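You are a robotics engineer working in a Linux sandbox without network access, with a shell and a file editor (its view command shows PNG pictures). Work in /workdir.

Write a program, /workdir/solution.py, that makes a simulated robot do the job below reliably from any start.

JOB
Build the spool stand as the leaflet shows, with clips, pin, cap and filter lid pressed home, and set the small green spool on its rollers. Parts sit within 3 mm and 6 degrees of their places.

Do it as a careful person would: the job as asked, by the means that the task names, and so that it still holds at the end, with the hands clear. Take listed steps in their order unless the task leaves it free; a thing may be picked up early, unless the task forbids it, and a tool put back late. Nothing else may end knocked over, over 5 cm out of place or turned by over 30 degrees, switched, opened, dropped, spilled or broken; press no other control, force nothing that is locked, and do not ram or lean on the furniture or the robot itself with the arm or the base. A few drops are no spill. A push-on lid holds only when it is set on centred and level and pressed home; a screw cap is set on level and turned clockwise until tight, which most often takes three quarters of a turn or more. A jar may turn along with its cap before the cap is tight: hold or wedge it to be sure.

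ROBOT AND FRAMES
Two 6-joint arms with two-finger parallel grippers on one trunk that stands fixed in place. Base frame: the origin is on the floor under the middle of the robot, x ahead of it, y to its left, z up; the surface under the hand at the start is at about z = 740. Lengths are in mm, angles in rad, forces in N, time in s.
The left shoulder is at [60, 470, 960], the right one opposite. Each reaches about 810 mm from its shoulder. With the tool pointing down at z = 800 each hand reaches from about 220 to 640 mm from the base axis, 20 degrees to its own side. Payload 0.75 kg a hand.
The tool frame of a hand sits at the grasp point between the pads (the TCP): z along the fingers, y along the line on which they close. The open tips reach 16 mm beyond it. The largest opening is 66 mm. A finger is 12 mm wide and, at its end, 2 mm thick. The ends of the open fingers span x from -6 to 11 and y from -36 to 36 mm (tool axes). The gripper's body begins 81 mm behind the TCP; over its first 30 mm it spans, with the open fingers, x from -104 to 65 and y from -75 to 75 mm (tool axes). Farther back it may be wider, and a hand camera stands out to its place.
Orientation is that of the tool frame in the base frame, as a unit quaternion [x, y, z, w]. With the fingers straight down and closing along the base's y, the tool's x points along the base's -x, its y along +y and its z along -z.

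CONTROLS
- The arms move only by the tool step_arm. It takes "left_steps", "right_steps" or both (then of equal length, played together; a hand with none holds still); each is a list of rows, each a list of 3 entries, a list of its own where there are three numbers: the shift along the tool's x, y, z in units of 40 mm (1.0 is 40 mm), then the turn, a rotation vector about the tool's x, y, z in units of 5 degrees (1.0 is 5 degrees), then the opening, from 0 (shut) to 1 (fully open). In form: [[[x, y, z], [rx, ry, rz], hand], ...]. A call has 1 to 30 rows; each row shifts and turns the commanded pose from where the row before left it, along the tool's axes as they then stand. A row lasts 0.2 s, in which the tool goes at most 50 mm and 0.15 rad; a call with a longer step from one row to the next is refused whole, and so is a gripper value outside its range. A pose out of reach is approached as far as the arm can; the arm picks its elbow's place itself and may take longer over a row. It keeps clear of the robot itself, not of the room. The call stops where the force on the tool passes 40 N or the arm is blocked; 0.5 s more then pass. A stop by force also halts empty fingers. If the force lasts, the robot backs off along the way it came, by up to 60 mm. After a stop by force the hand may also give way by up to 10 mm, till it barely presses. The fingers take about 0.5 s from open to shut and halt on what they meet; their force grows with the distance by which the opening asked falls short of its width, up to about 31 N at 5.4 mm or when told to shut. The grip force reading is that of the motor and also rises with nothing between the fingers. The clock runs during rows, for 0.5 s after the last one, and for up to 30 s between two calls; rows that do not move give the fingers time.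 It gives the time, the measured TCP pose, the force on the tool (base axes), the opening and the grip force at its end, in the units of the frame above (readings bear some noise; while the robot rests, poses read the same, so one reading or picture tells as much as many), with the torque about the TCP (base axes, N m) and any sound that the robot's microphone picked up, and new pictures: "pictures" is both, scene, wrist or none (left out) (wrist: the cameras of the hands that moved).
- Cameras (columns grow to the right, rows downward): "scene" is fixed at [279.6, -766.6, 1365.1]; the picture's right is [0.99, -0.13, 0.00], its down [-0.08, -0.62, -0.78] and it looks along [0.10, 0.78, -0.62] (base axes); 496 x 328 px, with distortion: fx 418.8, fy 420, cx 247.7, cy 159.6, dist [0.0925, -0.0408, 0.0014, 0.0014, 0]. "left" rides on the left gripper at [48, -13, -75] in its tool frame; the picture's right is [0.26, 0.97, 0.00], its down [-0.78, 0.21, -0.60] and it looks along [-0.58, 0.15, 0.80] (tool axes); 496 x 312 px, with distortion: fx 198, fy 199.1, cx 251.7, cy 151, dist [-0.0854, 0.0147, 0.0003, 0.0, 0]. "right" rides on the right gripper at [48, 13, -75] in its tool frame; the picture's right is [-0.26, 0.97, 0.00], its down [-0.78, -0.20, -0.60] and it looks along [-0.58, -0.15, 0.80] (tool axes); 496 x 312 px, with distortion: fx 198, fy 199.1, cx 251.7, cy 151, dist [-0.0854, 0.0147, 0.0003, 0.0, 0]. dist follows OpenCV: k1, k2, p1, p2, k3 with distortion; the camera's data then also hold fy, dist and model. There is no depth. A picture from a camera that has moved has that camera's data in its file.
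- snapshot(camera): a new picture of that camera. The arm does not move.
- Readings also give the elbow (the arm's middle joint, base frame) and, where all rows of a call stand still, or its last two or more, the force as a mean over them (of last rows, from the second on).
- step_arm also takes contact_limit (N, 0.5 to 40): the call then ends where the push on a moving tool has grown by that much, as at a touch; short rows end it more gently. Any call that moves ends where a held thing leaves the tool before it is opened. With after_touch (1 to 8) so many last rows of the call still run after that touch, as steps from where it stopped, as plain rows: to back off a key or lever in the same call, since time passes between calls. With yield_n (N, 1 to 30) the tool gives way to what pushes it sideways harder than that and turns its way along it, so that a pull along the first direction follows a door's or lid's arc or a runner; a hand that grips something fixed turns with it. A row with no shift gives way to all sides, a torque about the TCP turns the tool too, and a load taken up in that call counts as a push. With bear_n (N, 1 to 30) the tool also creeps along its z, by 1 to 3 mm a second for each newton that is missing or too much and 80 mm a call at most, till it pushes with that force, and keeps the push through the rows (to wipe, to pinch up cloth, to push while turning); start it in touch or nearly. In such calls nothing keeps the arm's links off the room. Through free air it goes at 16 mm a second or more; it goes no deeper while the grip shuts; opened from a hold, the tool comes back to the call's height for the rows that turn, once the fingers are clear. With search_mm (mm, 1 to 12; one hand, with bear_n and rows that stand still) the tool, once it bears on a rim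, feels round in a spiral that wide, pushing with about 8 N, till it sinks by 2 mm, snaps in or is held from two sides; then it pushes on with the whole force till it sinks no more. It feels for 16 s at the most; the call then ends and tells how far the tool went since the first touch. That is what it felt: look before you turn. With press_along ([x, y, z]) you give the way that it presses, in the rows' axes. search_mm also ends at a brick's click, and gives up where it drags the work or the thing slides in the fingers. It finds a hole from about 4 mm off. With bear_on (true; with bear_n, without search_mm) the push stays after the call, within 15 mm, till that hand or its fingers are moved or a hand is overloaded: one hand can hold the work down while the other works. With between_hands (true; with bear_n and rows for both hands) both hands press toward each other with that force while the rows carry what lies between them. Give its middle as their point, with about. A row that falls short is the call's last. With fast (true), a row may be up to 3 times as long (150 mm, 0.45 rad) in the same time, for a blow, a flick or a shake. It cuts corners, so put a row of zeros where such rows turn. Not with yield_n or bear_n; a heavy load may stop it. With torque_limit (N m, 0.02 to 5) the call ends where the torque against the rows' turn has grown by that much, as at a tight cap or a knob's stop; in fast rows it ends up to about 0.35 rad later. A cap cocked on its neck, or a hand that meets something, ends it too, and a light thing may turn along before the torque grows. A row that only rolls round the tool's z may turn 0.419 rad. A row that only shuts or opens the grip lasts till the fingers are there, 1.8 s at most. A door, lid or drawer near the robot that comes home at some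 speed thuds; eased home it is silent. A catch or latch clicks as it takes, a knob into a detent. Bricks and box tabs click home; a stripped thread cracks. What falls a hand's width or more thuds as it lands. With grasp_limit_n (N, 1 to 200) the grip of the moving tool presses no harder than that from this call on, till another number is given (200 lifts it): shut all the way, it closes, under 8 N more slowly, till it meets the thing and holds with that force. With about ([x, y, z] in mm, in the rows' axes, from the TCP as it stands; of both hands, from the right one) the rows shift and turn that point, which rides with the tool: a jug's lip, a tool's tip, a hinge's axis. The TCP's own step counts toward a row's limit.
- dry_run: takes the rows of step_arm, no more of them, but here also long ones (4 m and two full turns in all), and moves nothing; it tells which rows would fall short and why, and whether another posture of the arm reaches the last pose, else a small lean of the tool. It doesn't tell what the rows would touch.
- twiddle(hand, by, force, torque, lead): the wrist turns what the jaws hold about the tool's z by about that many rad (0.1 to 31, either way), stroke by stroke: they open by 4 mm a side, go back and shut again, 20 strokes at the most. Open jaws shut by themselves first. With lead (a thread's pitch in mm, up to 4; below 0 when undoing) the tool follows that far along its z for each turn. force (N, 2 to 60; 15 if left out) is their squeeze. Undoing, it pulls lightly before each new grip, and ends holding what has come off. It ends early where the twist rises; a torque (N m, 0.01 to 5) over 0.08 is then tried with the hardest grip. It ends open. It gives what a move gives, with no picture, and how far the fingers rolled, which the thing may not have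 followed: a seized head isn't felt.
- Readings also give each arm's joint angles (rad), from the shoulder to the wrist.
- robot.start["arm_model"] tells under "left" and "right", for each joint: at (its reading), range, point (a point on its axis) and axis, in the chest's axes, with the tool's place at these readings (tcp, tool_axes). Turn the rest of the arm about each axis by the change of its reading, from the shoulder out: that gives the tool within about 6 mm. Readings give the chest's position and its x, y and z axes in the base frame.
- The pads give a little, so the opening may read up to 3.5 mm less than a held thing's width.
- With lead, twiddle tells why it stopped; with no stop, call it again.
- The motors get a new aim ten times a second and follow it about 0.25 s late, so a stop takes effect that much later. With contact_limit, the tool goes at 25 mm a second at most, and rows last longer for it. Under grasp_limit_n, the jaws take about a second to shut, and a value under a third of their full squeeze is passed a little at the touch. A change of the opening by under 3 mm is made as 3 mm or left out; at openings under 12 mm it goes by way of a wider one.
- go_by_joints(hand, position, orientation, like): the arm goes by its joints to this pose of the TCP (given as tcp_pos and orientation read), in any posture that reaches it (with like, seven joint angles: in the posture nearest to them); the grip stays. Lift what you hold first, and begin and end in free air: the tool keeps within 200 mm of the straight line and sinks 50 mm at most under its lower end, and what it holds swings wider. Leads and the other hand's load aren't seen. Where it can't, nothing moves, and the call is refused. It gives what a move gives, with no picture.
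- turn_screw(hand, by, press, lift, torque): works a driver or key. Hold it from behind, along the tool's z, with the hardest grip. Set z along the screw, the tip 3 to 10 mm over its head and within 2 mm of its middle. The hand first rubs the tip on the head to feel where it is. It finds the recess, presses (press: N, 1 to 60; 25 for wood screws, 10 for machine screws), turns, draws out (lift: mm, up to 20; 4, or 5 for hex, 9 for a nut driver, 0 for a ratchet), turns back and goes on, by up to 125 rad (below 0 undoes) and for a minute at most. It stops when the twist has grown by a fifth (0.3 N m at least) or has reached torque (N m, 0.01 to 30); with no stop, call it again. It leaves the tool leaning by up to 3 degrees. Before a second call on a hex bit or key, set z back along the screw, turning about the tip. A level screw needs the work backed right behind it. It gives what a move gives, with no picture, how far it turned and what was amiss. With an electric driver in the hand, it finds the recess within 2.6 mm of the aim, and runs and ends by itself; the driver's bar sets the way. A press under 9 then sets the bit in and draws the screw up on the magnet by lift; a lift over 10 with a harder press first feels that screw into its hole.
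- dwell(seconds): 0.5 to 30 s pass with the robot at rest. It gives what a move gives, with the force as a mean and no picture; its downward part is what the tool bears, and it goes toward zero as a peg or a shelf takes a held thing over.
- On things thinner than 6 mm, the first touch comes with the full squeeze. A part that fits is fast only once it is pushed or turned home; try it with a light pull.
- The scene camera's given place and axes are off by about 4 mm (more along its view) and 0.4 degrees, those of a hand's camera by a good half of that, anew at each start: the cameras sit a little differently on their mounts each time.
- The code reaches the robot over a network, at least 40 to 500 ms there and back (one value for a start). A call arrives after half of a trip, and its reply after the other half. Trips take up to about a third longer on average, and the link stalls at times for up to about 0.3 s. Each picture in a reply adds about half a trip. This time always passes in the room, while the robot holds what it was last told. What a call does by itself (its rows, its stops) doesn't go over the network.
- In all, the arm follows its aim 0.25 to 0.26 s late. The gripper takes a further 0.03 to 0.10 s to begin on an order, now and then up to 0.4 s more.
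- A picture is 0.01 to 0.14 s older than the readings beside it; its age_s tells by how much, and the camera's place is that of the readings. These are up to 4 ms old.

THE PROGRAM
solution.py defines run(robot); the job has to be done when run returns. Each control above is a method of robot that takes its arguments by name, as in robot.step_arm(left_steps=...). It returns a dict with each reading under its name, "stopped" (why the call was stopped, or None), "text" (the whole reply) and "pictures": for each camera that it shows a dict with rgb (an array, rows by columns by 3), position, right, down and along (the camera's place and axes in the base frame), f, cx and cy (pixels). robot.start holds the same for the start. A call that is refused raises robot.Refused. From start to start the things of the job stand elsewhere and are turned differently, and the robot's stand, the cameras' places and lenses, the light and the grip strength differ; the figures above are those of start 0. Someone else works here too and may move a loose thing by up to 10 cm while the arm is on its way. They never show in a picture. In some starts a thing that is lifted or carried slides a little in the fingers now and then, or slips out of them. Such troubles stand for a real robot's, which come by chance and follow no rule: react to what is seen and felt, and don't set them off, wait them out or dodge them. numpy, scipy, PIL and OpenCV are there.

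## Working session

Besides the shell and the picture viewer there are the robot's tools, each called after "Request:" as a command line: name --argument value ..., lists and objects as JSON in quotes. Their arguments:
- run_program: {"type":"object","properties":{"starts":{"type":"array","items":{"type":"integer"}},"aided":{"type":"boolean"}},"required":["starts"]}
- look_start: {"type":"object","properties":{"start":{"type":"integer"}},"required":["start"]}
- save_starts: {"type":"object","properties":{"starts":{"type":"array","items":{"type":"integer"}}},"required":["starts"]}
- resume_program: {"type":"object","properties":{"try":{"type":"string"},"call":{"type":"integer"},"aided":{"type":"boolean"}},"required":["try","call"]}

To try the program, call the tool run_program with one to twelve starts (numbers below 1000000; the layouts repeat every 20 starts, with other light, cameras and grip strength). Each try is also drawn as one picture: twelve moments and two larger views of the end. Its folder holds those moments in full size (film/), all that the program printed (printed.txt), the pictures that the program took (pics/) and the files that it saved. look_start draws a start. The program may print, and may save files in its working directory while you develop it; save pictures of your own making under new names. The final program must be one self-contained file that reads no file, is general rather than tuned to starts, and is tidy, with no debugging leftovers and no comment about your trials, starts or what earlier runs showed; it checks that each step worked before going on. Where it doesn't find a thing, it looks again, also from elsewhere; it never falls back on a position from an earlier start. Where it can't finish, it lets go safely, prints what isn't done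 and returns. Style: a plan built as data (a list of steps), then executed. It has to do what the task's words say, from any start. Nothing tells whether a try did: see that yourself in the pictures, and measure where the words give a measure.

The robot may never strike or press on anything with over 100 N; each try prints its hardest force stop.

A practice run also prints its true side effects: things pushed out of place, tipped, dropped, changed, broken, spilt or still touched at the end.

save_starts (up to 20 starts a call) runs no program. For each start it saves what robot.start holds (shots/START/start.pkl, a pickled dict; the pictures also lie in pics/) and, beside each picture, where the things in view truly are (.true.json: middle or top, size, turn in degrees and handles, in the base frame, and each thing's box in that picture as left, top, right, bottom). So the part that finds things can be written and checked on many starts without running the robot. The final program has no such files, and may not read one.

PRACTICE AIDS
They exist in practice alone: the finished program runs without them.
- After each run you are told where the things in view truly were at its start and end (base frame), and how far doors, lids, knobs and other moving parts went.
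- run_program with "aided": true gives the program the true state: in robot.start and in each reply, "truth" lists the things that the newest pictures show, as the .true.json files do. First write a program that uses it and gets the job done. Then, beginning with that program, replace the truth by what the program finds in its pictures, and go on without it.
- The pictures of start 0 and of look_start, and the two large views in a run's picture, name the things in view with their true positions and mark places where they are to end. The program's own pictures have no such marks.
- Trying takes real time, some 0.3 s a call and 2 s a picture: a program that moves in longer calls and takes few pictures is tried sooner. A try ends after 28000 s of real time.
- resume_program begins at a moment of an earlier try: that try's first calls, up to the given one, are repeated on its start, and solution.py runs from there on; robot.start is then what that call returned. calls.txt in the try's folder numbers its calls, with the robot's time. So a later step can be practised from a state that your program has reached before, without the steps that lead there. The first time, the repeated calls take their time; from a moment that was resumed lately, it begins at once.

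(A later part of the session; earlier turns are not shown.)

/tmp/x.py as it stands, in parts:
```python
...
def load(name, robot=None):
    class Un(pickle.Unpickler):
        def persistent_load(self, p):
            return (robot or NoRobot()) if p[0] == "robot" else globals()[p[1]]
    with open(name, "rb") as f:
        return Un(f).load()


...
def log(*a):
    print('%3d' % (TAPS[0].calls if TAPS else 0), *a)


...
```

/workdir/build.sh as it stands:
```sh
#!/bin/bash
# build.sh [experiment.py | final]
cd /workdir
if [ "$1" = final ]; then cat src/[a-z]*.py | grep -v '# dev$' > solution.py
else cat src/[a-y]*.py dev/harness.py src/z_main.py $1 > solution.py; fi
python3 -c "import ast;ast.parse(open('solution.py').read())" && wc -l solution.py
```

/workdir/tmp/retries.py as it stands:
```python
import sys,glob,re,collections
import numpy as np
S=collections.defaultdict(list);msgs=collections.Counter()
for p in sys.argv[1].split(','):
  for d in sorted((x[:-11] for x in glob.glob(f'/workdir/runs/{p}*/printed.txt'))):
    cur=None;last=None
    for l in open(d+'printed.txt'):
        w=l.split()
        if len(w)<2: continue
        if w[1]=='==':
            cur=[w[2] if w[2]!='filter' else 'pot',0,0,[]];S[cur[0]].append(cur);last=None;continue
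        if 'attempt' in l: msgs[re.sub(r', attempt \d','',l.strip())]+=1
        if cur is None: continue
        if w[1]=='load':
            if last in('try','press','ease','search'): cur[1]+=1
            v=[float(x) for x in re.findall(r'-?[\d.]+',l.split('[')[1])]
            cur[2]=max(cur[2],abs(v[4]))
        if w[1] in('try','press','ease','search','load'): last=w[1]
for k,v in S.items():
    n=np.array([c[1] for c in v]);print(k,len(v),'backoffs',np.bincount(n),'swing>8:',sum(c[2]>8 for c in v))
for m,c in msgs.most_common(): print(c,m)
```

```bash
cd /workdir && rm -rf runs/05[789]_* runs/06[012]_*; ./build.sh
```

```text
2363 solution.py
```

Request:
run_program --starts '[516,508,520,521,522,523,524,525,526,527,528,529]' --aided true

```text
start 516: the program ran to its end; ended at 652 s after 334 calls; force stops 0; side effects: none; picture: runs/069_start516/film.png
truly, at the start (base frame, mm): spool stand base middle [484.0, 33.0, 750.0], turned 47.0 degrees; side cheek middle [364.0, 355.0, 770.0], turned -74.0 degrees; spool roller middle [409.0, 275.0, 758.0], turned -74.0 degrees; side cheek middle [422.0, 372.0, 770.0], turned -74.0 degrees; spool roller middle [424.0, 223.0, 758.0], turned -74.0 degrees; filter pot middle [455.0, -168.0, 761.0], turned -88.0 degrees; filter wad middle [458.0, -238.0, 759.0], turned -88.0 degrees; guide pulley middle [533.0, -235.0, 751.0], turned -88.0 degrees; small green spool middle [518.0, 345.0, 814.0], turned -74.0 degrees; axle clip middle [380.0, -167.0, 756.0], turned -88.0 degrees; axle clip middle [382.0, -222.0, 756.0], turned -88.0 degrees; axle clip middle [384.0, -277.0, 756.0], turned -88.0 degrees; axle clip middle [387.0, -331.0, 756.0], turned -88.0 degrees; filter lid middle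 [461.0, -313.0, 752.0], turned -88.0 degrees; pin cap middle [536.0, -310.0, 751.0], turned -88.0 degrees; spool stand fittings tray middle [463.0, -248.0, 748.0], turned -88.0 degrees
truly, at the end (base frame, mm): spool stand base middle [381.0, -1.0, 750.0], turned -32.0 degrees; side cheek middle [323.0, -6.0, 772.0], turned -31.0 degrees; filter pot middle [424.0, -28.0, 763.0], turned -75.0 degrees; guide pulley middle [467.0, -54.0, 767.0], turned -143.0 degrees; small green spool middle [342.0, 25.0, 851.0], turned -31.0 degrees; axle clip middle [291.0, 14.0, 798.0], turned -31.0 degrees; axle clip middle [355.0, -25.0, 798.0], turned 147.0 degrees; filter lid middle [424.0, -28.0, 782.0], turned -59.0 degrees; pin cap middle [467.0, -54.0, 783.0], turned -97.0 degrees; spool stand parts tray middle [461.0, 327.0, 746.0], turned -74.0 degrees; spool stand fittings tray middle [462.0, -250.0, 748.0], turned -88.0 degrees

start 508: the program ran to its end; ended at 606 s after 321 calls; force stops 0; side effects: none; picture: runs/069_start508/film.png
truly, at the start (base frame, mm): spool stand base middle [447.0, 13.0, 750.0], turned 153.0 degrees; side cheek middle [361.0, 335.0, 770.0], turned -80.0 degrees; spool roller middle [396.0, 251.0, 758.0], turned -80.0 degrees; side cheek middle [420.0, 346.0, 770.0], turned -80.0 degrees; spool roller middle [406.0, 197.0, 758.0], turned -80.0 degrees; filter pot middle [433.0, -193.0, 761.0], turned -82.0 degrees; filter wad middle [442.0, -263.0, 759.0], turned -82.0 degrees; guide pulley middle [517.0, -253.0, 751.0], turned -82.0 degrees; small green spool middle [513.0, 309.0, 814.0], turned -80.0 degrees; axle clip middle [358.0, -198.0, 756.0], turned -82.0 degrees; axle clip middle [365.0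, -253.0, 756.0], turned -82.0 degrees; axle clip middle [373.0, -307.0, 756.0], turned -82.0 degrees; axle clip middle [380.0, -362.0, 756.0], turned -82.0 degrees; filter lid middle [452.0, -337.0, 752.0], turned -82.0 degrees; pulley pin middle [507.0, -183.0, 764.0], turned -82.0 degrees; pin cap middle [527.0, -327.0, 751.0], turned -82.0 degrees
truly, at the end (base frame, mm): spool stand base middle [429.0, -22.0, 750.0], turned -41.0 degrees; side cheek middle [371.0, -16.0, 772.0], turned -41.0 degrees; side cheek middle [416.0, 35.0, 772.0], turned -41.0 degrees; spool roller middle [423.0, -15.0, 780.0], turned 139.0 degrees; filter pot middle [468.0, -56.0, 763.0], turned -86.0 degrees; small green spool middle [393.0, 10.0, 851.0], turned -41.0 degrees; axle clip middle [342.0, 9.0, 798.0], turned -41.0 degrees; axle clip middle [399.0, -41.0, 798.0], turned -42.0 degrees; filter lid middle [468.0, -56.0, 782.0], turned -63.0 degrees; spool stand fittings tray middle [448.0, -272.0, 748.0], turned -82.0 degrees; spool stand parts tray middle [454.0, 299.0, 746.0], turned -80.0 degrees

start 520: the program ran to its end; ended at 786 s after 396 calls; force stops 0; side effects: none; picture: runs/069_start520/film.png
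truly, at the start (base frame, mm): spool stand base middle [432.0, 56.0, 750.0], turned 91.0 degrees; side cheek middle [369.0, 394.0, 770.0], turned -84.0 degrees; spool roller middle [399.0, 308.0, 758.0], turned -84.0 degrees; side cheek middle [429.0, 400.0, 770.0], turned -84.0 degrees; spool roller middle [405.0, 253.0, 758.0], turned -84.0 degrees; filter pot middle [434.0, -185.0, 761.0], turned -75.0 degrees; filter wad middle [452.0, -253.0, 759.0], turned -75.0 degrees; guide pulley middle [524.0, -234.0, 751.0], turned -75.0 degrees; small green spool middle [519.0, 357.0, 814.0], turned -84.0 degrees; axle clip middle [360.0, -199.0, 756.0], turned -75.0 degrees; axle clip middle [374.0, -252.0, 756.0], turned -75.0 degrees; axle clip middle [388.0, -305.0, 756.0], turned -75.0 degrees; axle clip middle [402.0, -358.0, 756.0], turned -75.0 degrees; filter lid middle [471.0, -325.0, 752.0], turned -75.0 degrees; pulley pin middle [507.0, -166.0, 764.0], turned -75.0 degrees; pin cap middle [543.0, -306.0, 751.0], turned -75.0 degrees
truly, at the end (base frame, mm): spool stand base middle [419.0, -18.0, 750.0], turned -26.0 degrees; side cheek middle [361.0, -28.0, 772.0], turned -26.0 degrees; side cheek middle [390.0, 33.0, 772.0], turned 154.0 degrees; spool roller middle [410.0, -13.0, 780.0], turned 154.0 degrees; filter pot middle [465.0, -40.0, 763.0], turned -64.0 degrees; guide pulley middle [509.0, -62.0, 767.0], turned 56.0 degrees; small green spool middle [376.0, 5.0, 851.0], turned -26.0 degrees; axle clip middle [395.0, -45.0, 798.0], turned 154.0 degrees; axle clip middle [326.0, -12.0, 798.0], turned 154.0 degrees; axle clip middle [356.0, 50.0, 798.0], turned -25.0 degrees; axle clip middle [424.0, 17.0, 798.0], turned -26.0 degrees;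 filter lid middle [465.0, -40.0, 782.0], turned -29.0 degrees; pin cap middle [509.0, -62.0, 783.0], turned -42.0 degrees; spool stand parts tray middle [459.0, 350.0, 746.0], turned -84.0 degrees; spool stand fittings tray middle [459.0, -261.0, 748.0], turned -75.0 degrees

start 521: the program ran to its end; ended at 670 s after 357 calls; force stops 0; side effects: none; picture: runs/069_start521/film.png
truly, at the start (base frame, mm): spool stand base middle [476.0, 100.0, 750.0], turned -74.0 degrees; side cheek middle [331.0, 474.0, 770.0], turned -85.0 degrees; spool roller middle [359.0, 387.0, 758.0], turned -85.0 degrees; side cheek middle [391.0, 479.0, 770.0], turned -85.0 degrees; spool roller middle [364.0, 332.0, 758.0], turned -85.0 degrees; filter pot middle [389.0, -148.0, 761.0], turned -75.0 degrees; filter wad middle [407.0, -215.0, 759.0], turned -75.0 degrees; guide pulley middle [480.0, -195.0, 751.0], turned -75.0 degrees; small green spool middle [481.0, 434.0, 814.0], turned -85.0 degrees; axle clip middle [315.0, -163.0, 756.0], turned -75.0 degrees; axle clip middle [330.0, -216.0, 756.0], turned -75.0 degrees; axle clip middle [344.0, -269.0, 756.0], turned -75.0 degrees; axle clip middle [359.0, -322.0, 756.0], turned -75.0 degrees; filter lid middle [427.0, -287.0, 752.0], turned -75.0 degrees; pulley pin middle [461.0, -128.0, 764.0], turned -75.0 degrees; pin cap middle [500.0, -267.0, 751.0], turned -75.0 degrees
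truly, at the end (base frame, mm): spool stand base middle [379.0, 21.0, 750.0], turned -28.0 degrees; side cheek middle [321.0, 13.0, 772.0], turned -28.0 degrees; side cheek middle [352.0, 74.0, 772.0], turned 152.0 degrees; filter pot middle [424.0, -3.0, 763.0], turned -61.0 degrees; guide pulley middle [467.0, -26.0, 767.0], turned 76.0 degrees; small green spool middle [337.0, 44.0, 851.0], turned -28.0 degrees; axle clip middle [287.0, 31.0, 798.0], turned -28.0 degrees; axle clip middle [354.0, -5.0, 798.0], turned 152.0 degrees; axle clip middle [386.0, 56.0, 798.0], turned -28.0 degrees; axle clip middle [319.0, 91.0, 798.0], turned -28.0 degrees; filter lid middle [424.0, -3.0, 782.0], turned -55.0 degrees; pin cap middle [467.0, -26.0, 783.0], turned -44.0 degrees; spool stand parts tray middle [421.0, 427.0, 746.0], turned -85.0 degrees; spool stand fittings tray middle [414.0, -224.0, 748.0], turned -75.0 degrees

start 522: the program ran to its end; ended at 612 s after 318 calls; force stops 0; side effects: none; picture: runs/069_start522/film.png
truly, at the start (base frame, mm): spool stand base middle [427.0, 53.0, 750.0], turned 108.0 degrees; side cheek middle [290.0, 416.0, 770.0], turned -85.0 degrees; spool roller middle [317.0, 329.0, 758.0], turned -85.0 degrees; side cheek middle [350.0, 421.0, 770.0], turned -85.0 degrees; spool roller middle [322.0, 274.0, 758.0], turned -85.0 degrees; filter pot middle [350.0, -186.0, 761.0], turned -94.0 degrees; filter wad middle [345.0, -256.0, 759.0], turned -94.0 degrees; guide pulley middle [420.0, -261.0, 751.0], turned -94.0 degrees; small green spool middle [439.0, 375.0, 814.0], turned -85.0 degrees; axle clip middle [275.0, -177.0, 756.0], turned -94.0 degrees; axle clip middle [272.0, -231.0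, 756.0], turned -94.0 degrees; axle clip middle [268.0, -286.0, 756.0], turned -94.0 degrees; axle clip middle [265.0, -341.0, 756.0], turned -94.0 degrees; filter lid middle [341.0, -331.0, 752.0], turned -94.0 degrees; pulley pin middle [425.0, -191.0, 764.0], turned -94.0 degrees; pin cap middle [415.0, -336.0, 751.0], turned -94.0 degrees
truly, at the end (base frame, mm): spool stand base middle [339.0, 5.0, 750.0], turned -16.0 degrees; side cheek middle [283.0, -15.0, 772.0], turned -16.0 degrees; spool roller middle [256.0, 29.0, 780.0], turned -16.0 degrees; side cheek middle [302.0, 51.0, 772.0], turned 164.0 degrees; filter pot middle [388.0, -10.0, 763.0], turned -80.0 degrees; guide pulley middle [435.0, -24.0, 767.0], turned 48.0 degrees; small green spool middle [293.0, 20.0, 851.0], turned -16.0 degrees; axle clip middle [339.0, 40.0, 798.0], turned -17.0 degrees; axle clip middle [266.0, 62.0, 798.0], turned 162.0 degrees; axle clip middle [320.0, -25.0, 798.0], turned 163.0 degrees; axle clip middle [247.0, -4.0, 798.0], turned 162.0 degrees; filter lid middle [388.0, -10.0, 782.0], turned -46.0 degrees; pin cap middle [435.0, -24.0, 784.0], turned -70.0 degrees; spool stand parts tray middle [379.0, 368.0, 746.0], turned -85.0 degrees; spool stand fittings tray middle [350.0, -267.0, 748.0], turned -94.0 degrees

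start 523: the program ran to its end; ended at 639 s after 316 calls; force stops 0; side effects: none; picture: runs/069_start523/film.png
truly, at the start (base frame, mm): spool stand base middle [486.0, 37.0, 750.0], turned 67.0 degrees; side cheek middle [345.0, 430.0, 770.0], turned -87.0 degrees; spool roller middle [369.0, 342.0, 758.0], turned -87.0 degrees; side cheek middle [405.0, 433.0, 770.0], turned -87.0 degrees; spool roller middle [372.0, 287.0, 758.0], turned -87.0 degrees; filter pot middle [432.0, -185.0, 761.0], turned -80.0 degrees; filter wad middle [444.0, -254.0, 759.0], turned -80.0 degrees; guide pulley middle [518.0, -242.0, 751.0], turned -80.0 degrees; small green spool middle [492.0, 383.0, 814.0], turned -87.0 degrees; axle clip middle [357.0, -193.0, 756.0], turned -80.0 degrees; axle clip middle [366.0, -247.0, 756.0], turned -80.0 degrees; axle clip middle [375.0, -301.0, 756.0], turned -80.0 degrees; axle clip middle [385.0, -356.0, 756.0], turned -80.0 degrees; filter lid middle [456.0, -328.0, 752.0], turned -80.0 degrees; pulley pin middle [506.0, -173.0, 764.0], turned -80.0 degrees; pin cap middle [530.0, -316.0, 751.0], turned -80.0 degrees
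truly, at the end (base frame, mm): spool stand base middle [395.0, -28.0, 750.0], turned -31.0 degrees; side cheek middle [337.0, -32.0, 772.0], turned -31.0 degrees; spool roller middle [387.0, -24.0, 780.0], turned 149.0 degrees; filter pot middle [439.0, -55.0, 763.0], turned -77.0 degrees; guide pulley middle [481.0, -80.0, 767.0], turned -110.0 degrees; small green spool middle [354.0, -3.0, 851.0], turned -31.0 degrees; axle clip middle [369.0, -52.0, 798.0], turned 147.0 degrees; axle clip middle [304.0, -12.0, 798.0], turned -31.0 degrees; filter lid middle [439.0, -55.0, 782.0], turned -48.0 degrees; pin cap middle [482.0, -79.0, 783.0], turned -98.0 degrees; spool stand parts tray middle [433.0, 380.0, 746.0], turned -87.0 degrees; spool stand fittings tray middle [449.0, -265.0, 748.0], turned -81.0 degrees

start 524: the program ran to its end; ended at 653 s after 313 calls; force stops 1, the hardest at 40 N; side effects: none; picture: runs/069_start524/film.png
truly, at the start (base frame, mm): spool stand base middle [482.0, -9.0, 750.0], turned 106.0 degrees; side cheek middle [381.0, 361.0, 770.0], turned -93.0 degrees; spool roller middle [396.0, 271.0, 758.0], turned -93.0 degrees; side cheek middle [441.0, 358.0, 770.0], turned -93.0 degrees; spool roller middle [393.0, 216.0, 758.0], turned -93.0 degrees; filter pot middle [456.0, -255.0, 761.0], turned -98.0 degrees; filter wad middle [446.0, -324.0, 759.0], turned -98.0 degrees; guide pulley middle [520.0, -335.0, 751.0], turned -98.0 degrees; small green spool middle [523.0, 300.0, 814.0], turned -93.0 degrees; axle clip middle [383.0, -239.0, 756.0], turned -98.0 degrees; axle clip middle [375.0, -294.0, 756.0], turned -98.0 degrees; axle clip middle [367.0, -348.0, 756.0], turned -98.0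 degrees; axle clip middle [359.0, -403.0, 756.0], turned -98.0 degrees; filter lid middle [435.0, -399.0, 752.0], turned -98.0 degrees; pulley pin middle [530.0, -266.0, 764.0], turned -98.0 degrees; pin cap middle [509.0, -409.0, 751.0], turned -98.0 degrees
truly, at the end (base frame, mm): spool stand base middle [362.0, -49.0, 750.0], turned -100.0 degrees; side cheek middle [403.0, -8.0, 772.0], turned -99.0 degrees; side cheek middle [336.0, 3.0, 772.0], turned 81.0 degrees; spool roller middle [364.0, -41.0, 780.0], turned -99.0 degrees; filter pot middle [353.0, -100.0, 763.0], turned -52.0 degrees; guide pulley middle [345.0, -149.0, 767.0], turned -60.0 degrees; small green spool middle [371.0, -3.0, 851.0], turned -99.0 degrees; axle clip middle [342.0, 40.0, 798.0], turned -101.0 degrees; axle clip middle [397.0, -46.0, 798.0], turned -101.0 degrees; axle clip middle [330.0, -35.0, 798.0], turned -100.0 degrees; filter lid middle [353.0, -100.0, 782.0], turned -46.0 degrees; pin cap middle [345.0, -148.0, 783.0], turned -55.0 degrees; spool stand fittings tray middle [447.0, -338.0, 748.0], turned -98.0 degrees; spool stand parts tray middle [463.0, 302.0, 746.0], turned -93.0 degrees

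start 525: the program ran to its end; ended at 612 s after 330 calls; force stops 0; side effects: none; picture: runs/069_start525/film.png
truly, at the start (base frame, mm): spool stand base middle [409.0, 137.0, 750.0], turned -95.0 degrees; side cheek middle [311.0, 520.0, 770.0], turned -86.0 degrees; spool roller middle [337.0, 432.0, 758.0], turned -86.0 degrees; side cheek middle [371.0, 524.0, 770.0], turned -86.0 degrees; spool roller middle [341.0, 378.0, 758.0], turned -86.0 degrees; filter pot middle [420.0, -88.0, 761.0], turned -87.0 degrees; filter wad middle [424.0, -158.0, 759.0], turned -87.0 degrees; guide pulley middle [498.0, -154.0, 751.0], turned -87.0 degrees; small green spool middle [460.0, 476.0, 814.0], turned -86.0 degrees; axle clip middle [345.0, -87.0, 756.0], turned -87.0 degrees; axle clip middle [348.0, -142.0, 756.0], turned -87.0 degrees; axle clip middle [350.0, -197.0, 756.0], turned -87.0 degrees; axle clip middle [353.0, -252.0, 756.0], turned -87.0 degrees; filter lid middle [427.0, -233.0, 752.0], turned -87.0 degrees; pulley pin middle [495.0, -84.0, 764.0], turned -87.0 degrees; pin cap middle [502.0, -229.0, 751.0], turned -87.0 degrees
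truly, at the end (base frame, mm): spool stand base middle [365.0, 32.0, 750.0], turned -9.0 degrees; side cheek middle [313.0, 5.0, 772.0], turned 171.0 degrees; spool roller middle [280.0, 45.0, 780.0], turned -9.0 degrees; side cheek middle [324.0, 72.0, 772.0], turned 171.0 degrees; filter pot middle [416.0, 24.0, 763.0], turned -91.0 degrees; guide pulley middle [464.0, 16.0, 767.0], turned -96.0 degrees; small green spool middle [318.0, 39.0, 851.0], turned -9.0 degrees; axle clip middle [351.0, -1.0, 798.0], turned 170.0 degrees; axle clip middle [276.0, 11.0, 798.0], turned 170.0 degrees; filter lid middle [416.0, 24.0, 782.0], turned -61.0 degrees; pin cap middle [465.0, 16.0, 783.0], turned -58.0 degrees; spool stand parts tray middle [400.0, 471.0, 746.0], turned -86.0 degrees; spool stand fittings tray middle [429.0, -165.0, 748.0], turned -87.0 degrees

start 526: the program ran to its end; ended at 691 s after 340 calls; force stops 0; side effects: none; picture: runs/069_start526/film.png
truly, at the start (base frame, mm): spool stand base middle [450.0, 57.0, 750.0], turned 21.0 degrees; side cheek middle [401.0, 399.0, 770.0], turned -88.0 degrees; spool roller middle [425.0, 311.0, 758.0], turned -88.0 degrees; side cheek middle [461.0, 401.0, 770.0], turned -88.0 degrees; spool roller middle [426.0, 256.0, 758.0], turned -88.0 degrees; filter pot middle [486.0, -136.0, 761.0], turned -96.0 degrees; filter wad middle [478.0, -206.0, 759.0], turned -96.0 degrees; guide pulley middle [553.0, -213.0, 751.0], turned -96.0 degrees; small green spool middle [548.0, 351.0, 814.0], turned -88.0 degrees; axle clip middle [411.0, -123.0, 756.0], turned -96.0 degrees; axle clip middle [406.0, -178.0, 756.0], turned -96.0 degrees; axle clip middle [400.0, -233.0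, 756.0], turned -96.0 degrees; axle clip middle [394.0, -287.0, 756.0], turned -96.0 degrees; filter lid middle [471.0, -280.0, 752.0], turned -96.0 degrees; pulley pin middle [560.0, -144.0, 764.0], turned -96.0 degrees; pin cap middle [545.0, -288.0, 751.0], turned -96.0 degrees
truly, at the end (base frame, mm): spool stand base middle [398.0, 7.0, 750.0], turned -26.0 degrees; side cheek middle [340.0, -3.0, 772.0], turned -26.0 degrees; filter pot middle [444.0, -15.0, 763.0], turned -75.0 degrees; guide pulley middle [488.0, -38.0, 767.0], turned -24.0 degrees; small green spool middle [355.0, 28.0, 851.0], turned -26.0 degrees; axle clip middle [374.0, -20.0, 798.0], turned 154.0 degrees; axle clip middle [306.0, 14.0, 798.0], turned 154.0 degrees; filter lid middle [444.0, -15.0, 782.0], turned -63.0 degrees; pin cap middle [488.0, -38.0, 783.0], turned -63.0 degrees; spool stand parts tray middle [488.0, 347.0, 746.0], turned -88.0 degrees; spool stand fittings tray middle [485.0, -218.0, 748.0], turned -95.0 degrees

start 527: the program ran to its end; ended at 648 s after 331 calls; force stops 0; side effects: none; picture: runs/069_start527/film.png
truly, at the start (base frame, mm): spool stand base middle [428.0, -7.0, 750.0], turned 112.0 degrees; side cheek middle [311.0, 330.0, 770.0], turned -78.0 degrees; spool roller middle [349.0, 247.0, 758.0], turned -78.0 degrees; side cheek middle [369.0, 342.0, 770.0], turned -78.0 degrees; spool roller middle [361.0, 193.0, 758.0], turned -78.0 degrees; filter pot middle [410.0, -217.0, 761.0], turned -83.0 degrees; filter wad middle [419.0, -287.0, 759.0], turned -83.0 degrees; guide pulley middle [494.0, -277.0, 751.0], turned -83.0 degrees; small green spool middle [464.0, 308.0, 814.0], turned -78.0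 degrees; axle clip middle [335.0, -222.0, 756.0], turned -83.0 degrees; axle clip middle [342.0, -277.0, 756.0], turned -83.0 degrees; axle clip middle [350.0, -331.0, 756.0], turned -83.0 degrees; axle clip middle [357.0, -386.0, 756.0], turned -83.0 degrees; filter lid middle [429.0, -361.0, 752.0], turned -83.0 degrees; pulley pin middle [485.0, -208.0, 764.0], turned -83.0 degrees; pin cap middle [504.0, -351.0, 751.0], turned -83.0 degrees
truly, at the end (base frame, mm): spool stand base middle [376.0, -30.0, 750.0], turned -17.0 degrees; side cheek middle [321.0, -48.0, 772.0], turned 163.0 degrees; side cheek middle [340.0, 17.0, 772.0], turned 163.0 degrees; spool roller middle [367.0, -27.0, 780.0], turned 163.0 degrees; filter pot middle [426.0, -44.0, 763.0], turned -80.0 degrees; guide pulley middle [472.0, -59.0, 767.0], turned -80.0 degrees; small green spool middle [331.0, -15.0, 851.0], turned -17.0 degrees; axle clip middle [377.0, 6.0, 798.0], turned 163.0 degrees; axle clip middle [304.0, 28.0, 798.0], turned 163.0 degrees; axle clip middle [357.0, -59.0, 798.0], turned 163.0 degrees; axle clip middle [284.0, -37.0, 798.0], turned 163.0 degrees; filter lid middle [426.0, -44.0, 782.0], turned -57.0 degrees; pin cap middle [472.0, -59.0, 783.0], turned -67.0 degrees; spool stand fittings tray middle [424.0, -297.0, 748.0], turned -83.0 degrees; spool stand parts tray middle [405.0, 295.0, 746.0], turned -78.0 degrees

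start 528: the program ran to its end; ended at 879 s after 380 calls; force stops 0; side effects: none; picture: runs/069_start528/film.png
truly, at the start (base frame, mm): spool stand base middle [447.0, 13.0, 750.0], turned 153.0 degrees; side cheek middle [361.0, 335.0, 770.0], turned -80.0 degrees; spool roller middle [396.0, 251.0, 758.0], turned -80.0 degrees; side cheek middle [420.0, 346.0, 770.0], turned -80.0 degrees; spool roller middle [406.0, 197.0, 758.0], turned -80.0 degrees; filter pot middle [433.0, -193.0, 761.0], turned -82.0 degrees; filter wad middle [442.0, -263.0, 759.0], turned -82.0 degrees; guide pulley middle [517.0, -253.0, 751.0], turned -82.0 degrees; small green spool middle [513.0, 309.0, 814.0], turned -80.0 degrees; axle clip middle [358.0, -198.0, 756.0], turned -82.0 degrees; axle clip middle [365.0, -253.0, 756.0], turned -82.0 degrees; axle clip middle [373.0, -307.0, 756.0], turned -82.0 degrees; axle clip middle [380.0, -362.0, 756.0], turned -82.0 degrees; filter lid middle [452.0, -337.0, 752.0], turned -82.0 degrees; pulley pin middle [507.0, -183.0, 764.0], turned -82.0 degrees; pin cap middle [527.0, -327.0, 751.0], turned -82.0 degrees
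truly, at the end (base frame, mm): spool stand base middle [413.0, -13.0, 750.0], turned -45.0 degrees; side cheek middle [355.0, -4.0, 772.0], turned -45.0 degrees; side cheek middle [403.0, 45.0, 772.0], turned 135.0 degrees; spool roller middle [407.0, -6.0, 780.0], turned 136.0 degrees; filter pot middle [450.0, -49.0, 763.0], turned -75.0 degrees; guide pulley middle [485.0, -83.0, 767.0], turned -135.0 degrees; small green spool middle [379.0, 20.0, 851.0], turned -45.0 degrees; axle clip middle [328.0, 23.0, 798.0], turned -45.0 degrees; axle clip middle [382.0, -31.0, 798.0], turned -45.0 degrees; filter lid middle [450.0, -49.0, 782.0], turned -48.0 degrees; pin cap middle [485.0, -83.0, 783.0], turned -45.0 degrees; spool stand fittings tray middle [445.0, -273.0, 748.0], turned -82.0 degrees; spool stand parts tray middle [454.0, 297.0, 746.0], turned -80.0 degrees

start 529: the program ran to its end; ended at 732 s after 369 calls; force stops 0; side effects: none; picture: runs/069_start529/film.png
truly, at the start (base frame, mm): spool stand base middle [422.0, 25.0, 750.0], turned 23.0 degrees; side cheek middle [312.0, 371.0, 770.0], turned -88.0 degrees; spool roller middle [334.0, 282.0, 758.0], turned -88.0 degrees; side cheek middle [372.0, 372.0, 770.0], turned -88.0 degrees; spool roller middle [336.0, 227.0, 758.0], turned -88.0 degrees; filter pot middle [395.0, -167.0, 761.0], turned -92.0 degrees; filter wad middle [393.0, -237.0, 759.0], turned -92.0 degrees; guide pulley middle [468.0, -239.0, 751.0], turned -92.0 degrees; small green spool middle [458.0, 321.0, 814.0], turned -88.0 degrees; axle clip middle [320.0, -159.0, 756.0], turned -92.0 degrees; axle clip middle [318.0, -214.0, 756.0], turned -92.0 degrees; axle clip middle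 [317.0, -269.0, 756.0], turned -92.0 degrees; axle clip middle [315.0, -324.0, 756.0], turned -92.0 degrees; filter lid middle [390.0, -312.0, 752.0], turned -92.0 degrees; pulley pin middle [470.0, -169.0, 764.0], turned -92.0 degrees; pin cap middle [465.0, -314.0, 751.0], turned -92.0 degrees
truly, at the end (base frame, mm): spool stand base middle [364.0, -33.0, 750.0], turned -23.0 degrees; side cheek middle [307.0, -45.0, 772.0], turned -23.0 degrees; spool roller middle [286.0, 2.0, 780.0], turned -24.0 degrees; side cheek middle [334.0, 17.0, 772.0], turned 157.0 degrees; spool roller middle [356.0, -29.0, 780.0], turned 156.0 degrees; filter pot middle [411.0, -53.0, 763.0], turned -72.0 degrees; guide pulley middle [457.0, -72.0, 767.0], turned -122.0 degrees; small green spool middle [320.0, -16.0, 851.0], turned -23.0 degrees; axle clip middle [369.0, 2.0, 798.0], turned 156.0 degrees; axle clip middle [299.0, 32.0, 798.0], turned 157.0 degrees; axle clip middle [342.0, -60.0, 798.0], turned 156.0 degrees; axle clip middle [272.0, -30.0, 798.0], turned 156.0 degrees; filter lid middle [411.0, -53.0, 782.0], turned -51.0 degrees; pin cap middle [457.0, -72.0, 783.0], turned -76.0 degrees; spool stand parts tray middle [398.0, 318.0, 746.0], turned -88.0 degrees; spool stand fittings tray middle [395.0, -251.0, 748.0], turned -92.0 degrees
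```

```bash
cd /workdir && python3 tmp/retries.py 069; grep -L "is built" runs/069*/printed.txt; python3 tmp/sp.py 069 | cut -c1-150; grep -n "stopped\|force" runs/069_start524/printed.txt | cut -c1-300; grep -H "attempt" runs/069*/printed.txt | cut -c6-
```

```text
cheek 25 backoffs [20  3  1  0  0  1] swing>8: 0
roller 25 backoffs [25] swing>8: 0
clip 49 backoffs [45  3  1] swing>8: 0
pot 12 backoffs [8 2 1 0 0 0 1] swing>8: 0
wad 14 backoffs [14] swing>8: 0
lid 12 backoffs [11  1] swing>8: 0
pin 12 backoffs [12] swing>8: 0
pulley 13 backoffs [13] swing>8: 0
cap 12 backoffs [9 1 2] swing>8: 1
spool 15 backoffs [15] swing>8: 1
3 spool on the rollers: the part sits off its middle
1 wad in the pot: the part is no longer there
1 wad in the pot: the fingers do not get round the part
1 roller in its notches: the part stands proud of its place
1 cheek in its slot: the part stands proud of its place
1 clip over an axle: the part is not as it was
1 pulley on the pin: the part is not as it was
069_start508 319 x -0.7 y 0.5 z 101.0 yaw 0.0 left [-89. -18. 284.] 319 left True 0.92 [-2.1 -0.9 2.7 | -0.0 0.6 0.3]
069_start516 332 x 0.6 y 1.4 z 101.0 yaw 1.0 left [-45. -22. 278.] 332 left True 0.96 [-0.7 0.8 -0.0 | -0.0 0.1 0.3]
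069_start520 394 x -1.2 y 1.8 z 101.0 yaw 0.0 left [-54. -12. 273.] 394 left True 0.99 [-2.3 1.7 0.3 | 0.1 0.2 -0.0]
069_start521 355 x -0.4 y 0.6 z 101.0 yaw 0.0 left [-37.  -5. 282.] 355 left True 0.99 [-0.9 0.2 0.5 | -0.2 0.1 0.3]
069_start522 316 x -0.9 y 1.7 z 101.0 yaw 0.0 left [-39.  -7. 273.] 316 left True 0.99 [-1.4 0.4 -0.0 | -0.0 0.1 0.2]
069_start523 314 x -0.5 y 0.3 z 101.0 yaw 0.0 left [-40.  -9. 272.] 314 left True 0.96 [-1.7 -0.8 0.0 | -0.1 0.2 0.1]
069_start524 311 x 0.6 y 0.9 z 101.0 yaw 1.0 left [-73.  -4. 274.] 311 left True 0.99 [-1.2 1.0 0.4 | -0.1 0.2 0.5]
069_start525 328 x -0.0 y -0.4 z 101.0 yaw 0.0 left [-35. -14. 270.] 328 left True 0.95 [-1.8 -0.6 -0.0 | -0.2 0.1 0.2]
069_start526 338 x -0.4 y 0.0 z 101.0 yaw 0.0 left [-42. -11. 277.] 338 left True 0.99 [-1.4 -0.5 -0.1 | -0.0 0.1 0.4]
069_start527 329 x 0.1 y 1.2 z 101.0 yaw 0.0 left [-51.  -1. 269.] 329 left True 0.99 [-1.8 0.8 -0.1 | -0.1 0.1 -0.1]
069_start528 378 x 0.1 y -0.7 z 101.0 yaw 0.0 left [-39. -18. 267.] 378 left True 0.97 [-1.4 -1.2 0.0 | 0.0 0.1 0.1]
069_start529 367 x 0.4 y -1.5 z 101.0 yaw 0.0 right [-39.  15. 275.] 367 left True 0.89 [-1.1 -1.4 0.6 | 0.1 0.1 -0.4]
0.48151837340266707 0.9771656062935006 12
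069_start516/printed.txt:wad in the pot, attempt 1: the part is no longer there
069_start520/printed.txt:spool on the rollers, attempt 1: the part sits off its middle
069_start520/printed.txt:spool on the rollers, attempt 2: the part sits off its middle
069_start525/printed.txt:wad in the pot, attempt 1: the fingers do not get round the part
069_start528/printed.txt:roller in its notches, attempt 1: the part stands proud of its place
069_start529/printed.txt:cheek in its slot, attempt 1: the part stands proud of its place
069_start529/printed.txt:clip over an axle, attempt 1: the part is not as it was
069_start529/printed.txt:pulley on the pin, attempt 1: the part is not as it was
069_start529/printed.txt:spool on the rollers, attempt 1: the part sits off its middle
```

```bash
cd /workdir && python3 - <<'E'
import glob,pickle
for d in sorted(glob.glob('/workdir/runs/06[3-9]*_start*/log.pkl')):
    for e in pickle.load(open(d,'rb')):
        if not e['ok'] and 'search' not in str(e['options']): print(d[14:-8],e['call'],e['side'],e['force'],e['notes'][:200])
E
grep -n -B8 -A6 "attempt" runs/069_start525/printed.txt | cut -c1-150; for d in runs/069_*; do awk -v d=$d '/ == /{if(n>=4)print d, h, n; h=$0;n=0} / aim /{n++} END{if(n>=4)print d,h,n}' $d/printed.txt; done
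```

```text
063_start476 76 left [ 5.7 -6.3  0.5] left hand out of reach, approached as far as the arm can: row 1 (row 1: joint 2 at its end (1 is at the shoulder); short by 8.0 mm and 0.017 rad)
069_start524 172 right [ 0.4 -0.1  1.2] stopped in row 2 (right hand): the force on the tool passed its limit at 40 N (the readings are from after the stop); the commanded pose is now the measured one
151-199 try 10.5 [1.1 1.6 12.9 | 0.3 -0.2 0.1] [-14.1 -20.4   4.2] 
152-200 try 10.5 [-0.3 -0.7 5.2 | 0.1 -0.0 -0.2] [3.9 5.  2.7] 
153-201 try 2.5 [1.1 0.4 0.4 | -0.1 -0.1 -0.1] [-15.1 -21.6   4.5] 
154-204 left True 0.98 [-0.2 0.1 1.2 | 0.3 0.5 -0.1] 
155-204 == wad in the pot right price 71 lean 10/10
156-205 hover True 0.97 [0.1 0.1 0.0 | -0.0 0.0 0.1]
157-206 around True 0.77 [-2.3 -1.7 -2.3 | -0.3 0.3 2.6]
158-213 forget wad [ 426.2 -163.   744.1]
159:wad in the pot, attempt 1: the fingers do not get round the part
160-214 found wad [ 425.8 -162.7  744. ] 0.98 0.87
161-215 == wad in the pot right price 71 lean 9/10
162-216 hover True 0.92 [0.1 0.0 0.3 | -0.1 -0.8 -0.1]
163-217 around False 0.00 [-1.5 -0.1 -1.0 | -0.1 0.1 0.1]
164-220 shut 18.2 27.0 True 0.67 [0.0 0.2 0.0 | 0.7 -0.3 1.1]
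165-222 seat 1.00 [-1.1 -0.8 59.9 | -0.1 0.3 -0.2]
runs/069_start521 183 == filter pot in its hole right price 25 lean 5/5 7
runs/069_start528  58 == cheek in its slot left price 2 lean 1/0 6
```

```bash
cd /workdir && awk '$1>=158 && $1<=180' runs/069_start524/printed.txt | cut -c1-200; echo; awk '$1>=183 && $1<=235' runs/069_start521/printed.txt | cut -c1-150; python3 - <<'E'
import glob,pickle,numpy as np
np.set_printoptions(precision=1,suppress=True)
for e in pickle.load(open('/workdir/runs/069_start525/log.pkl','rb')):
    if 205<=e['call']<=213: print(e['call'],e['pose'][:3,3],e['command'][:3,3]-e['reading'][:3,3],e['force'],e['notes'])
R=pickle.load(open('/workdir/runs/069_start525/replies.pkl','rb'))
for c,n,k,r in R[1:]:
    if 204<=c<=216 and r.get('truth'): print(c,[ (t['name'][-9:],t['centre'],t['tilt']) for t in r['truth'] if 'wad' in t['name'] or 'fittings' in t['name'] or 'base' in t['name']])
E
```

```text
158 seat 0.98 0.97 [-0.1 0.0 39.4 | -0.5 0.4 0.4]
158 load 0.80 [1.0 0.4 1.4 | -0.3 0.7 -0.7]
159 seat 1.00 0.84 [0.5 0.4 18.8 | -0.0 -0.1 -0.1]
160 aim [0.4 0.1 16.1 | 0.0 -0.2 -0.0]
161 try 8.5 [-1.8 -0.2 6.0 | 0.2 0.2 -0.0] [-2.4 -2.4  3. ] 
162 try 5.5 [0.4 0.1 2.9 | 0.2 -0.2 -0.2] [-6.5 -8.1  2.5] 
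163 press 8 [0.4 0.1 1.7 | 0.3 -0.1 -0.4] [-1.8 -1.1  9.4] 
164 press 14 [0.9 0.2 1.3 | 0.2 -0.3 -0.2] [ 3.7  2.1 16.8] 
165 press 20 [0.4 0.0 0.3 | 0.3 -0.1 -0.2] [ 1.2  0.9 22.6] heard: snap
168 left True 1.00 [-0.1 0.7 1.3 | 0.2 1.2 -1.3] snapped
168 == clip over an axle right price 21 lean 0/0
169 found clip [ 355.5 -409.6  744. ] 1.00 0.93
169 hover True 1.00 [-0.4 -1.2 0.5 | -0.1 -0.1 -0.0]
170 around True 0.81 [1.2 0.8 0.6 | 0.3 0.1 0.5]
173 shut 12.9 31.6 True 0.85 [-0.4 0.9 -0.7 | 0.1 -0.9 0.2]
177 seat 0.90 0.92 [-1.2 -2.8 41.3 | 0.1 0.7 -0.0]
177 load 0.98 [-0.4 -0.0 0.1 | 1.5 1.3 -0.1]
178 seat 0.91 0.89 [0.3 1.6 17.6 | -0.3 -0.0 -0.1]
179 aim [-0.4 0.3 14.1 | -0.0 0.1 0.1]
180 try 8.5 [-0.3 0.0 6.6 | 0.2 -0.1 0.0] [0.5 1.5 3.1] 

183 left True 0.98 [-1.0 -0.5 0.8 | -0.1 1.2 -0.5] snapped
183 == filter pot in its hole right price 25 lean 5/5
184 hover True 1.00 [0.0 0.0 0.0 | 0.0 -0.0 -0.8]
185 around True 0.96 [-1.6 2.2 -0.5 | 0.2 -0.3 -2.4]
189 shut 28.6 29.1 True 0.83 [0.7 0.4 0.8 | -0.0 -0.8 0.2]
191 seat 1.00 [-2.5 -1.9 44.7 | -0.1 0.3 -0.1]
191 load 0.78 [-1.4 -0.4 -0.4 | 0.7 -0.9 -0.2]
192 seat 1.00 [-0.1 0.6 17.8 | -0.1 0.1 0.2]
193 aim [0.4 0.8 17.6 | -0.1 -0.1 0.2]
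194 try 10.5 [0.6 1.5 13.3 | 0.3 -0.0 -0.1] [3.7 5.  8.4] 
195 seat 0.97 [-0.7 -0.7 44.2 | -0.4 0.3 0.0]
195 load 0.80 [-1.5 -0.4 -0.3 | 0.8 -1.0 1.0]
196 seat 0.98 [-0.5 1.4 22.8 | 0.3 0.1 0.0]
198 aim [0.4 0.1 19.5 | -0.0 -0.1 -0.1]
199 try 10.5 [2.4 1.8 13.5 | 0.5 -0.6 -0.0] [-1.7 -2.9  6.9] 
200 seat 1.00 [0.9 1.0 46.4 | 0.1 -0.2 -0.1]
200 load 0.79 [-1.5 -0.4 -0.3 | 0.8 -1.2 1.1]
201 seat 0.99 [0.3 0.8 23.0 | 0.5 -0.2 0.3]
204 aim [-0.4 -0.0 20.9 | 0.2 -0.0 -0.1]
205 try 10.5 [-0.4 -0.6 10.0 | -0.2 0.2 -0.1] [-12.2 -14.1   1.7] 
206 try 7.5 [0.6 -0.5 6.1 | 0.1 -0.1 0.0] [ 7.5 10.1 -0.5] 
207 try 2.5 [0.7 -0.3 4.2 | -0.0 -0.2 0.0] [-10.6 -12.7   6.3] 
208 try 2.5 [1.0 -0.0 4.3 | 0.0 -0.3 -0.1] [7.4 9.7 1. ] 
209 seat 0.99 [-0.2 -1.1 44.0 | -0.3 0.1 -0.0]
209 load 0.77 [-1.6 -0.4 -0.3 | 0.8 -1.4 1.2]
210 seat 0.97 [0.6 -0.0 21.1 | -0.3 0.2 -0.1]
211 aim [0.6 0.3 20.0 | 0.1 -0.1 -0.0]
212 try 10.5 [2.8 2.7 13.7 | 0.5 -0.5 -0.1] [0.8 2.2 6.5] 
213 seat 1.00 [2.0 2.3 45.2 | 0.2 -0.1 -0.1]
213 load 0.84 [-1.7 -0.4 -0.2 | 0.8 -1.5 1.1]
214 seat 0.99 [1.3 0.7 23.9 | 0.1 -0.1 0.0]
216 aim [0.1 -0.3 17.1 | -0.1 -0.1 -0.0]
217 try 10.5 [-0.4 -0.1 9.0 | -0.0 0.1 -0.0] [-3.6 -2.7  3.2] 
218 try 2.5 [0.4 0.7 4.3 | 0.1 0.0 -0.0] [2.  2.6 7.2] 
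219 try 2.5 [0.4 0.6 4.2 | 0.1 0.1 -0.2] [-1.4 -3.7  9.4] 
220 seat 1.00 [-1.0 -0.5 45.5 | -0.1 0.2 -0.0]
220 load 0.82 [-2.2 -0.4 -0.1 | 0.6 -2.5 1.1]
221 seat 0.98 [-0.3 -0.3 21.9 | 0.1 0.1 0.1]
225 aim [0.7 0.9 20.4 | 0.1 -0.2 0.0]
226 try 10.5 [1.1 0.5 12.2 | 0.4 -0.1 0.0] [1.8 4.3 5.5] 
227 try 10.5 [0.5 -1.1 4.5 | 0.1 0.2 0.0] [-5.5 -7.2  2.8] 
228 try 2.5 [1.2 0.4 4.0 | 0.3 -0.0 0.0] [-11.1 -16.2   7.1] 
229 try 2.5 [1.3 0.5 4.0 | 0.3 -0.0 0.0] [ 3.1  4.3 10.8] 
230 seat 0.99 [-0.2 -0.6 45.5 | 0.1 0.2 0.0]
230 load 0.82 [-2.2 -0.4 -0.1 | 0.6 -2.6 1.1]
231 seat 1.00 [-1.1 2.0 22.1 | 0.2 -0.2 -0.1]
232 aim [0.8 -0.2 17.4 | -0.1 -0.1 0.1]
233 try 10.5 [-0.1 1.6 12.7 | 0.2 -0.1 -0.0] [6.2 6.5 7.4] 
234 try 10.5 [-0.9 -0.1 7.8 | -0.1 0.1 -0.1] [ -8.6 -11.7   1.3] 
235 try 2.5 [-0.7 -0.3 -0.1 | -0.4 0.1 0.0] [ -9.2 -14.5   5.9] 
205 [ 423.6 -164.   832.5] [ 4.4  2.1 15.9] [ 7.4  7.1 -3.5] 
206 [ 430.3 -158.9  783.4] [7.9 5.4 9. ] [-7.3 -6.   4.1] 
207 [ 424.3 -166.9  777.6] [3.  0.8 4.1] [1.5 2.6 1.8] 
208 [ 431.5 -159.6  784. ] [ 8.5 11.1 21. ] [-1.3 -1.8 -5.9] 
209 [ 426.1 -162.7  780.1] [-0.3  2.5  2.7] [2.3 0.2 3.1] 
210 [ 431.7 -157.5  785. ] [ 9.1  5.5 16.6] [-4.4 -2.8 -2.4] 
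211 [ 432.8 -157.1  785.1] [ 4.   4.  12.2] [ 4.8  3.2 -0.8] 
212 [ 432.7 -157.1  785.2] [ 5.   4.4 12.2] [ 2.2  1.5 -1.8] 
213 [ 424.  -164.1  829.8] [ 5.1  1.5 15.4] [ 6.9  6.4 -3.7] 
204 [('tand base', [365.0, 32.0, 750.0], 0), ('ilter wad', [422.0, -156.0, 759.0], 0)]
205 [('tand base', [365.0, 32.0, 750.0], 0), ('ilter wad', [422.0, -156.0, 759.0], 0)]
206 [('tand base', [365.0, 32.0, 750.0], 0), ('ilter wad', [422.0, -156.0, 759.0], 0)]
207 [('tand base', [365.0, 32.0, 750.0], 0), ('ilter wad', [422.0, -156.0, 759.0], 0)]
208 [('tand base', [365.0, 32.0, 750.0], 0), ('ilter wad', [422.0, -156.0, 759.0], 0)]
209 [('tand base', [365.0, 32.0, 750.0], 0), ('ilter wad', [422.0, -156.0, 759.0], 0)]
210 [('tand base', [365.0, 32.0, 750.0], 0), ('ilter wad', [422.0, -156.0, 759.0], 0)]
211 [('tand base', [365.0, 32.0, 750.0], 0), ('ilter wad', [422.0, -156.0, 759.0], 0)]
212 [('tand base', [365.0, 32.0, 750.0], 0), ('ilter wad', [422.0, -156.0, 759.0], 0)]
213 [('tand base', [365.0, 32.0, 750.0], 0), ('ilter wad', [422.0, -156.0, 759.0], 0)]
214 [('tand base', [365.0, 32.0, 750.0], 0), ('ilter wad', [422.0, -156.0, 759.0], 0)]
215 [('tand base', [365.0, 32.0, 750.0], 0), ('ilter wad', [422.0, -156.0, 759.0], 0)]
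216 [('tand base', [365.0, 32.0, 750.0], 0), ('ilter wad', [422.0, -156.0, 759.0], 0)]
```

```bash
cd /workdir && for r in 520 529; do awk '/== spool/{p=1} p' runs/069_start$r/printed.txt | grep -v '^$\|hover\|around\|shut\|^\.' | cut -c1-120; python3 - $r <<'E'
import sys,pickle,numpy as np
R=pickle.load(open(f'/workdir/runs/069_start{sys.argv[1]}/replies.pkl','rb'))
o=[]
for c,n,k,r in R[-85:]:
    T={t['name']:t for t in r.get('truth') or []}
    if 'small green spool' in T and 'spool stand base' in T:
        b=T['spool stand base'];s=T['small green spool'];a=np.radians(b['yaw']);d=np.array(s['centre'])-b['centre']
        y=-d[0]*np.sin(a)+d[1]*np.cos(a)
        if abs(y)<15:o.append('%d:%.1f/%.0f'%(c,y,d[2]-101))
print(' '.join(o))
E
done
```

```text
329 == spool on the rollers left price 5 lean 5/5
339 base unseen 0.00
340 watch True -24 0.89 
341 seat 0.00 [-2.6 0.9 49.5 | 1.0 0.5 -0.9]
341 load 0.91 [1.1 -0.5 5.7 | 0.5 0.4 -0.0]
342 seat 0.00 [2.5 1.5 24.3 | 0.2 0.4 0.4]
346 aim [0.0 -0.9 25.6 | -0.1 -0.1 0.0]
347 try 18.5 [-0.3 -0.4 16.6 | 0.1 -0.0 -0.1] [ 4.4 -7.6 -1. ] 
349 try 2.5 [-1.1 0.3 0.3 | -0.0 0.1 0.0] [-6.6  8.3  1. ] 
352 left True 0.99 [-1.5 1.7 -0.0 | -0.1 0.2 0.1] 
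spool on the rollers, attempt 1: the part sits off its middle
353 == spool on the rollers left price 4 lean 5/5
360 base unseen 0.00
361 watch True -24 0.83 
362 seat 0.00 [3.2 2.7 47.8 | 1.0 0.2 0.1]
362 load 0.93 [1.5 -0.2 0.0 | 0.2 0.2 -0.2]
363 seat 0.00 [-2.1 0.0 25.0 | 0.4 0.3 -0.2]
365 aim [0.4 -0.5 28.1 | -0.1 0.0 0.1]
366 try 18.5 [0.1 0.2 16.7 | 0.1 -0.1 0.0] [ 2.3 -4.   0.1] 
368 try 2.5 [-0.1 -0.1 -0.6 | -0.1 -0.2 -0.1] [ 2.9 -5.3  5. ] 
371 left True 1.00 [-1.2 1.9 -0.2 | -0.1 0.1 0.1] 
spool on the rollers, attempt 2: the part sits off its middle
372 == spool on the rollers left price 4 lean 5/5
378 base unseen 0.00
379 watch False -24 0.00 
383 found base [421.4 -14.7 760. ] 0.89 0.63
385 seat 0.00 [-0.0 2.9 44.3 | 1.0 0.8 0.3]
385 load 0.92 [1.0 -0.5 -0.0 | 0.4 0.2 0.0]
386 seat 0.00 [0.6 -0.0 23.4 | 0.5 0.2 -0.0]
387 aim [0.2 0.0 26.5 | 0.2 0.1 0.1]
388 try 18.5 [-0.2 0.8 16.1 | 0.1 0.0 -0.0] [ 12.4 -18.5  -2.8] 
391 try 2.5 [0.7 -1.0 1.5 | -0.1 -0.3 0.0] [ 5.7 -8.7  7.4] 
394 left True 0.99 [-2.3 1.7 0.3 | 0.1 0.2 -0.0] 
The spool stand is built and the spool is on its rollers.
339:2.3/44 340:2.7/44 341:2.7/44 342:4.5/24 343:4.5/27 344:0.4/27 345:3.6/27 346:1.8/26 347:1.3/17 348:1.8/8 349:1.8/1 350:1.8/1 351:2.3/0 352:2.3/0 353:2.3/0 354:2.3/0 355:2.3/0 356:2.3/0 357:2.3/0 358:3.2/0 359:4.5/22 360:3.6/49 361:3.6/48 362:3.1/48 363:-0.4/26 364:1.4/26 365:0.0/29 366:0.5/18 367:0.5/9 368:0.5/0 369:0.5/0 370:2.3/0 371:2.3/0 372:2.3/0 373:2.3/0 374:2.3/0 375:2.3/0 376:2.3/0 377:3.2/20 378:2.3/51 379:1.4/51 380:1.4/51 385:3.6/45 386:0.9/24 387:1.8/27 388:1.3/17 389:1.8/5 390:0.4/9 391:-0.0/2 392:-0.0/2 393:1.8/0 394:1.8/0 395:1.8/0 396:1.8/0
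329 == spool on the rollers left price 4 lean 0/0
337 seat 1.00 [-1.4 1.9 50.4 | 0.4 0.2 -0.1]
337 load 0.85 [-0.5 -1.4 1.2 | 1.1 0.0 0.4]
338 seat 1.00 [0.8 -0.6 30.1 | -0.1 -0.2 -0.0]
339 aim [0.3 0.0 27.2 | 0.2 -0.2 0.3]
340 try 18.5 [-0.5 -1.4 20.4 | -0.3 0.2 -0.2] [ 1.2 -3.1 -0.2] 
341 try 18.5 [-0.6 1.2 14.2 | 0.3 0.2 0.2] [-2.   1.5 -1.5] 
346 try 2.5 [-0.7 1.0 2.0 | 0.2 0.1 0.2] [-3.8  8.5 -1.4] 
349 left True 0.97 [-1.6 -1.6 0.7 | 1.4 0.9 3.0] 
spool on the rollers, attempt 1: the part sits off its middle
350 == spool on the rollers right price 4 lean 2/0
357 seat 1.00 [1.2 -0.5 49.7 | -0.3 0.5 -0.1]
357 load 0.96 [0.9 0.7 -0.1 | -0.2 -0.1 -0.3]
358 seat 0.00 [-0.9 3.3 32.0 | 0.3 -0.2 -0.0]
361 aim [0.1 0.3 25.9 | 0.1 0.1 -0.0]
362 try 18.5 [-0.6 -1.0 16.3 | 0.1 0.1 0.1] [1.3 2.6 0.4] 
364 try 2.5 [0.2 1.0 0.7 | 0.1 -0.0 0.0] [0.7 2.5 2.8] 
367 left True 0.89 [-1.1 -1.4 0.6 | 0.1 0.1 -0.4] 
The spool stand is built and the spool is on its rollers.
337:4.4/51 338:2.4/31 339:3.3/28 340:1.1/21 341:3.8/15 342:2.5/1 343:2.9/0 344:0.5/8 345:4.4/4 346:3.8/3 347:4.4/3 348:1.2/1 349:1.2/1 350:1.2/1 351:1.2/1 352:1.2/1 353:1.2/1 354:1.2/1 355:0.8/1 356:-0.5/24 357:-0.4/50 358:1.2/32 359:-1.0/25 360:-2.1/25 361:-0.8/26 362:-2.1/16 363:-1.2/6 364:-0.2/0 365:-0.2/0 366:-1.5/0 367:-1.5/0 368:-1.5/0 369:-1.5/0
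```

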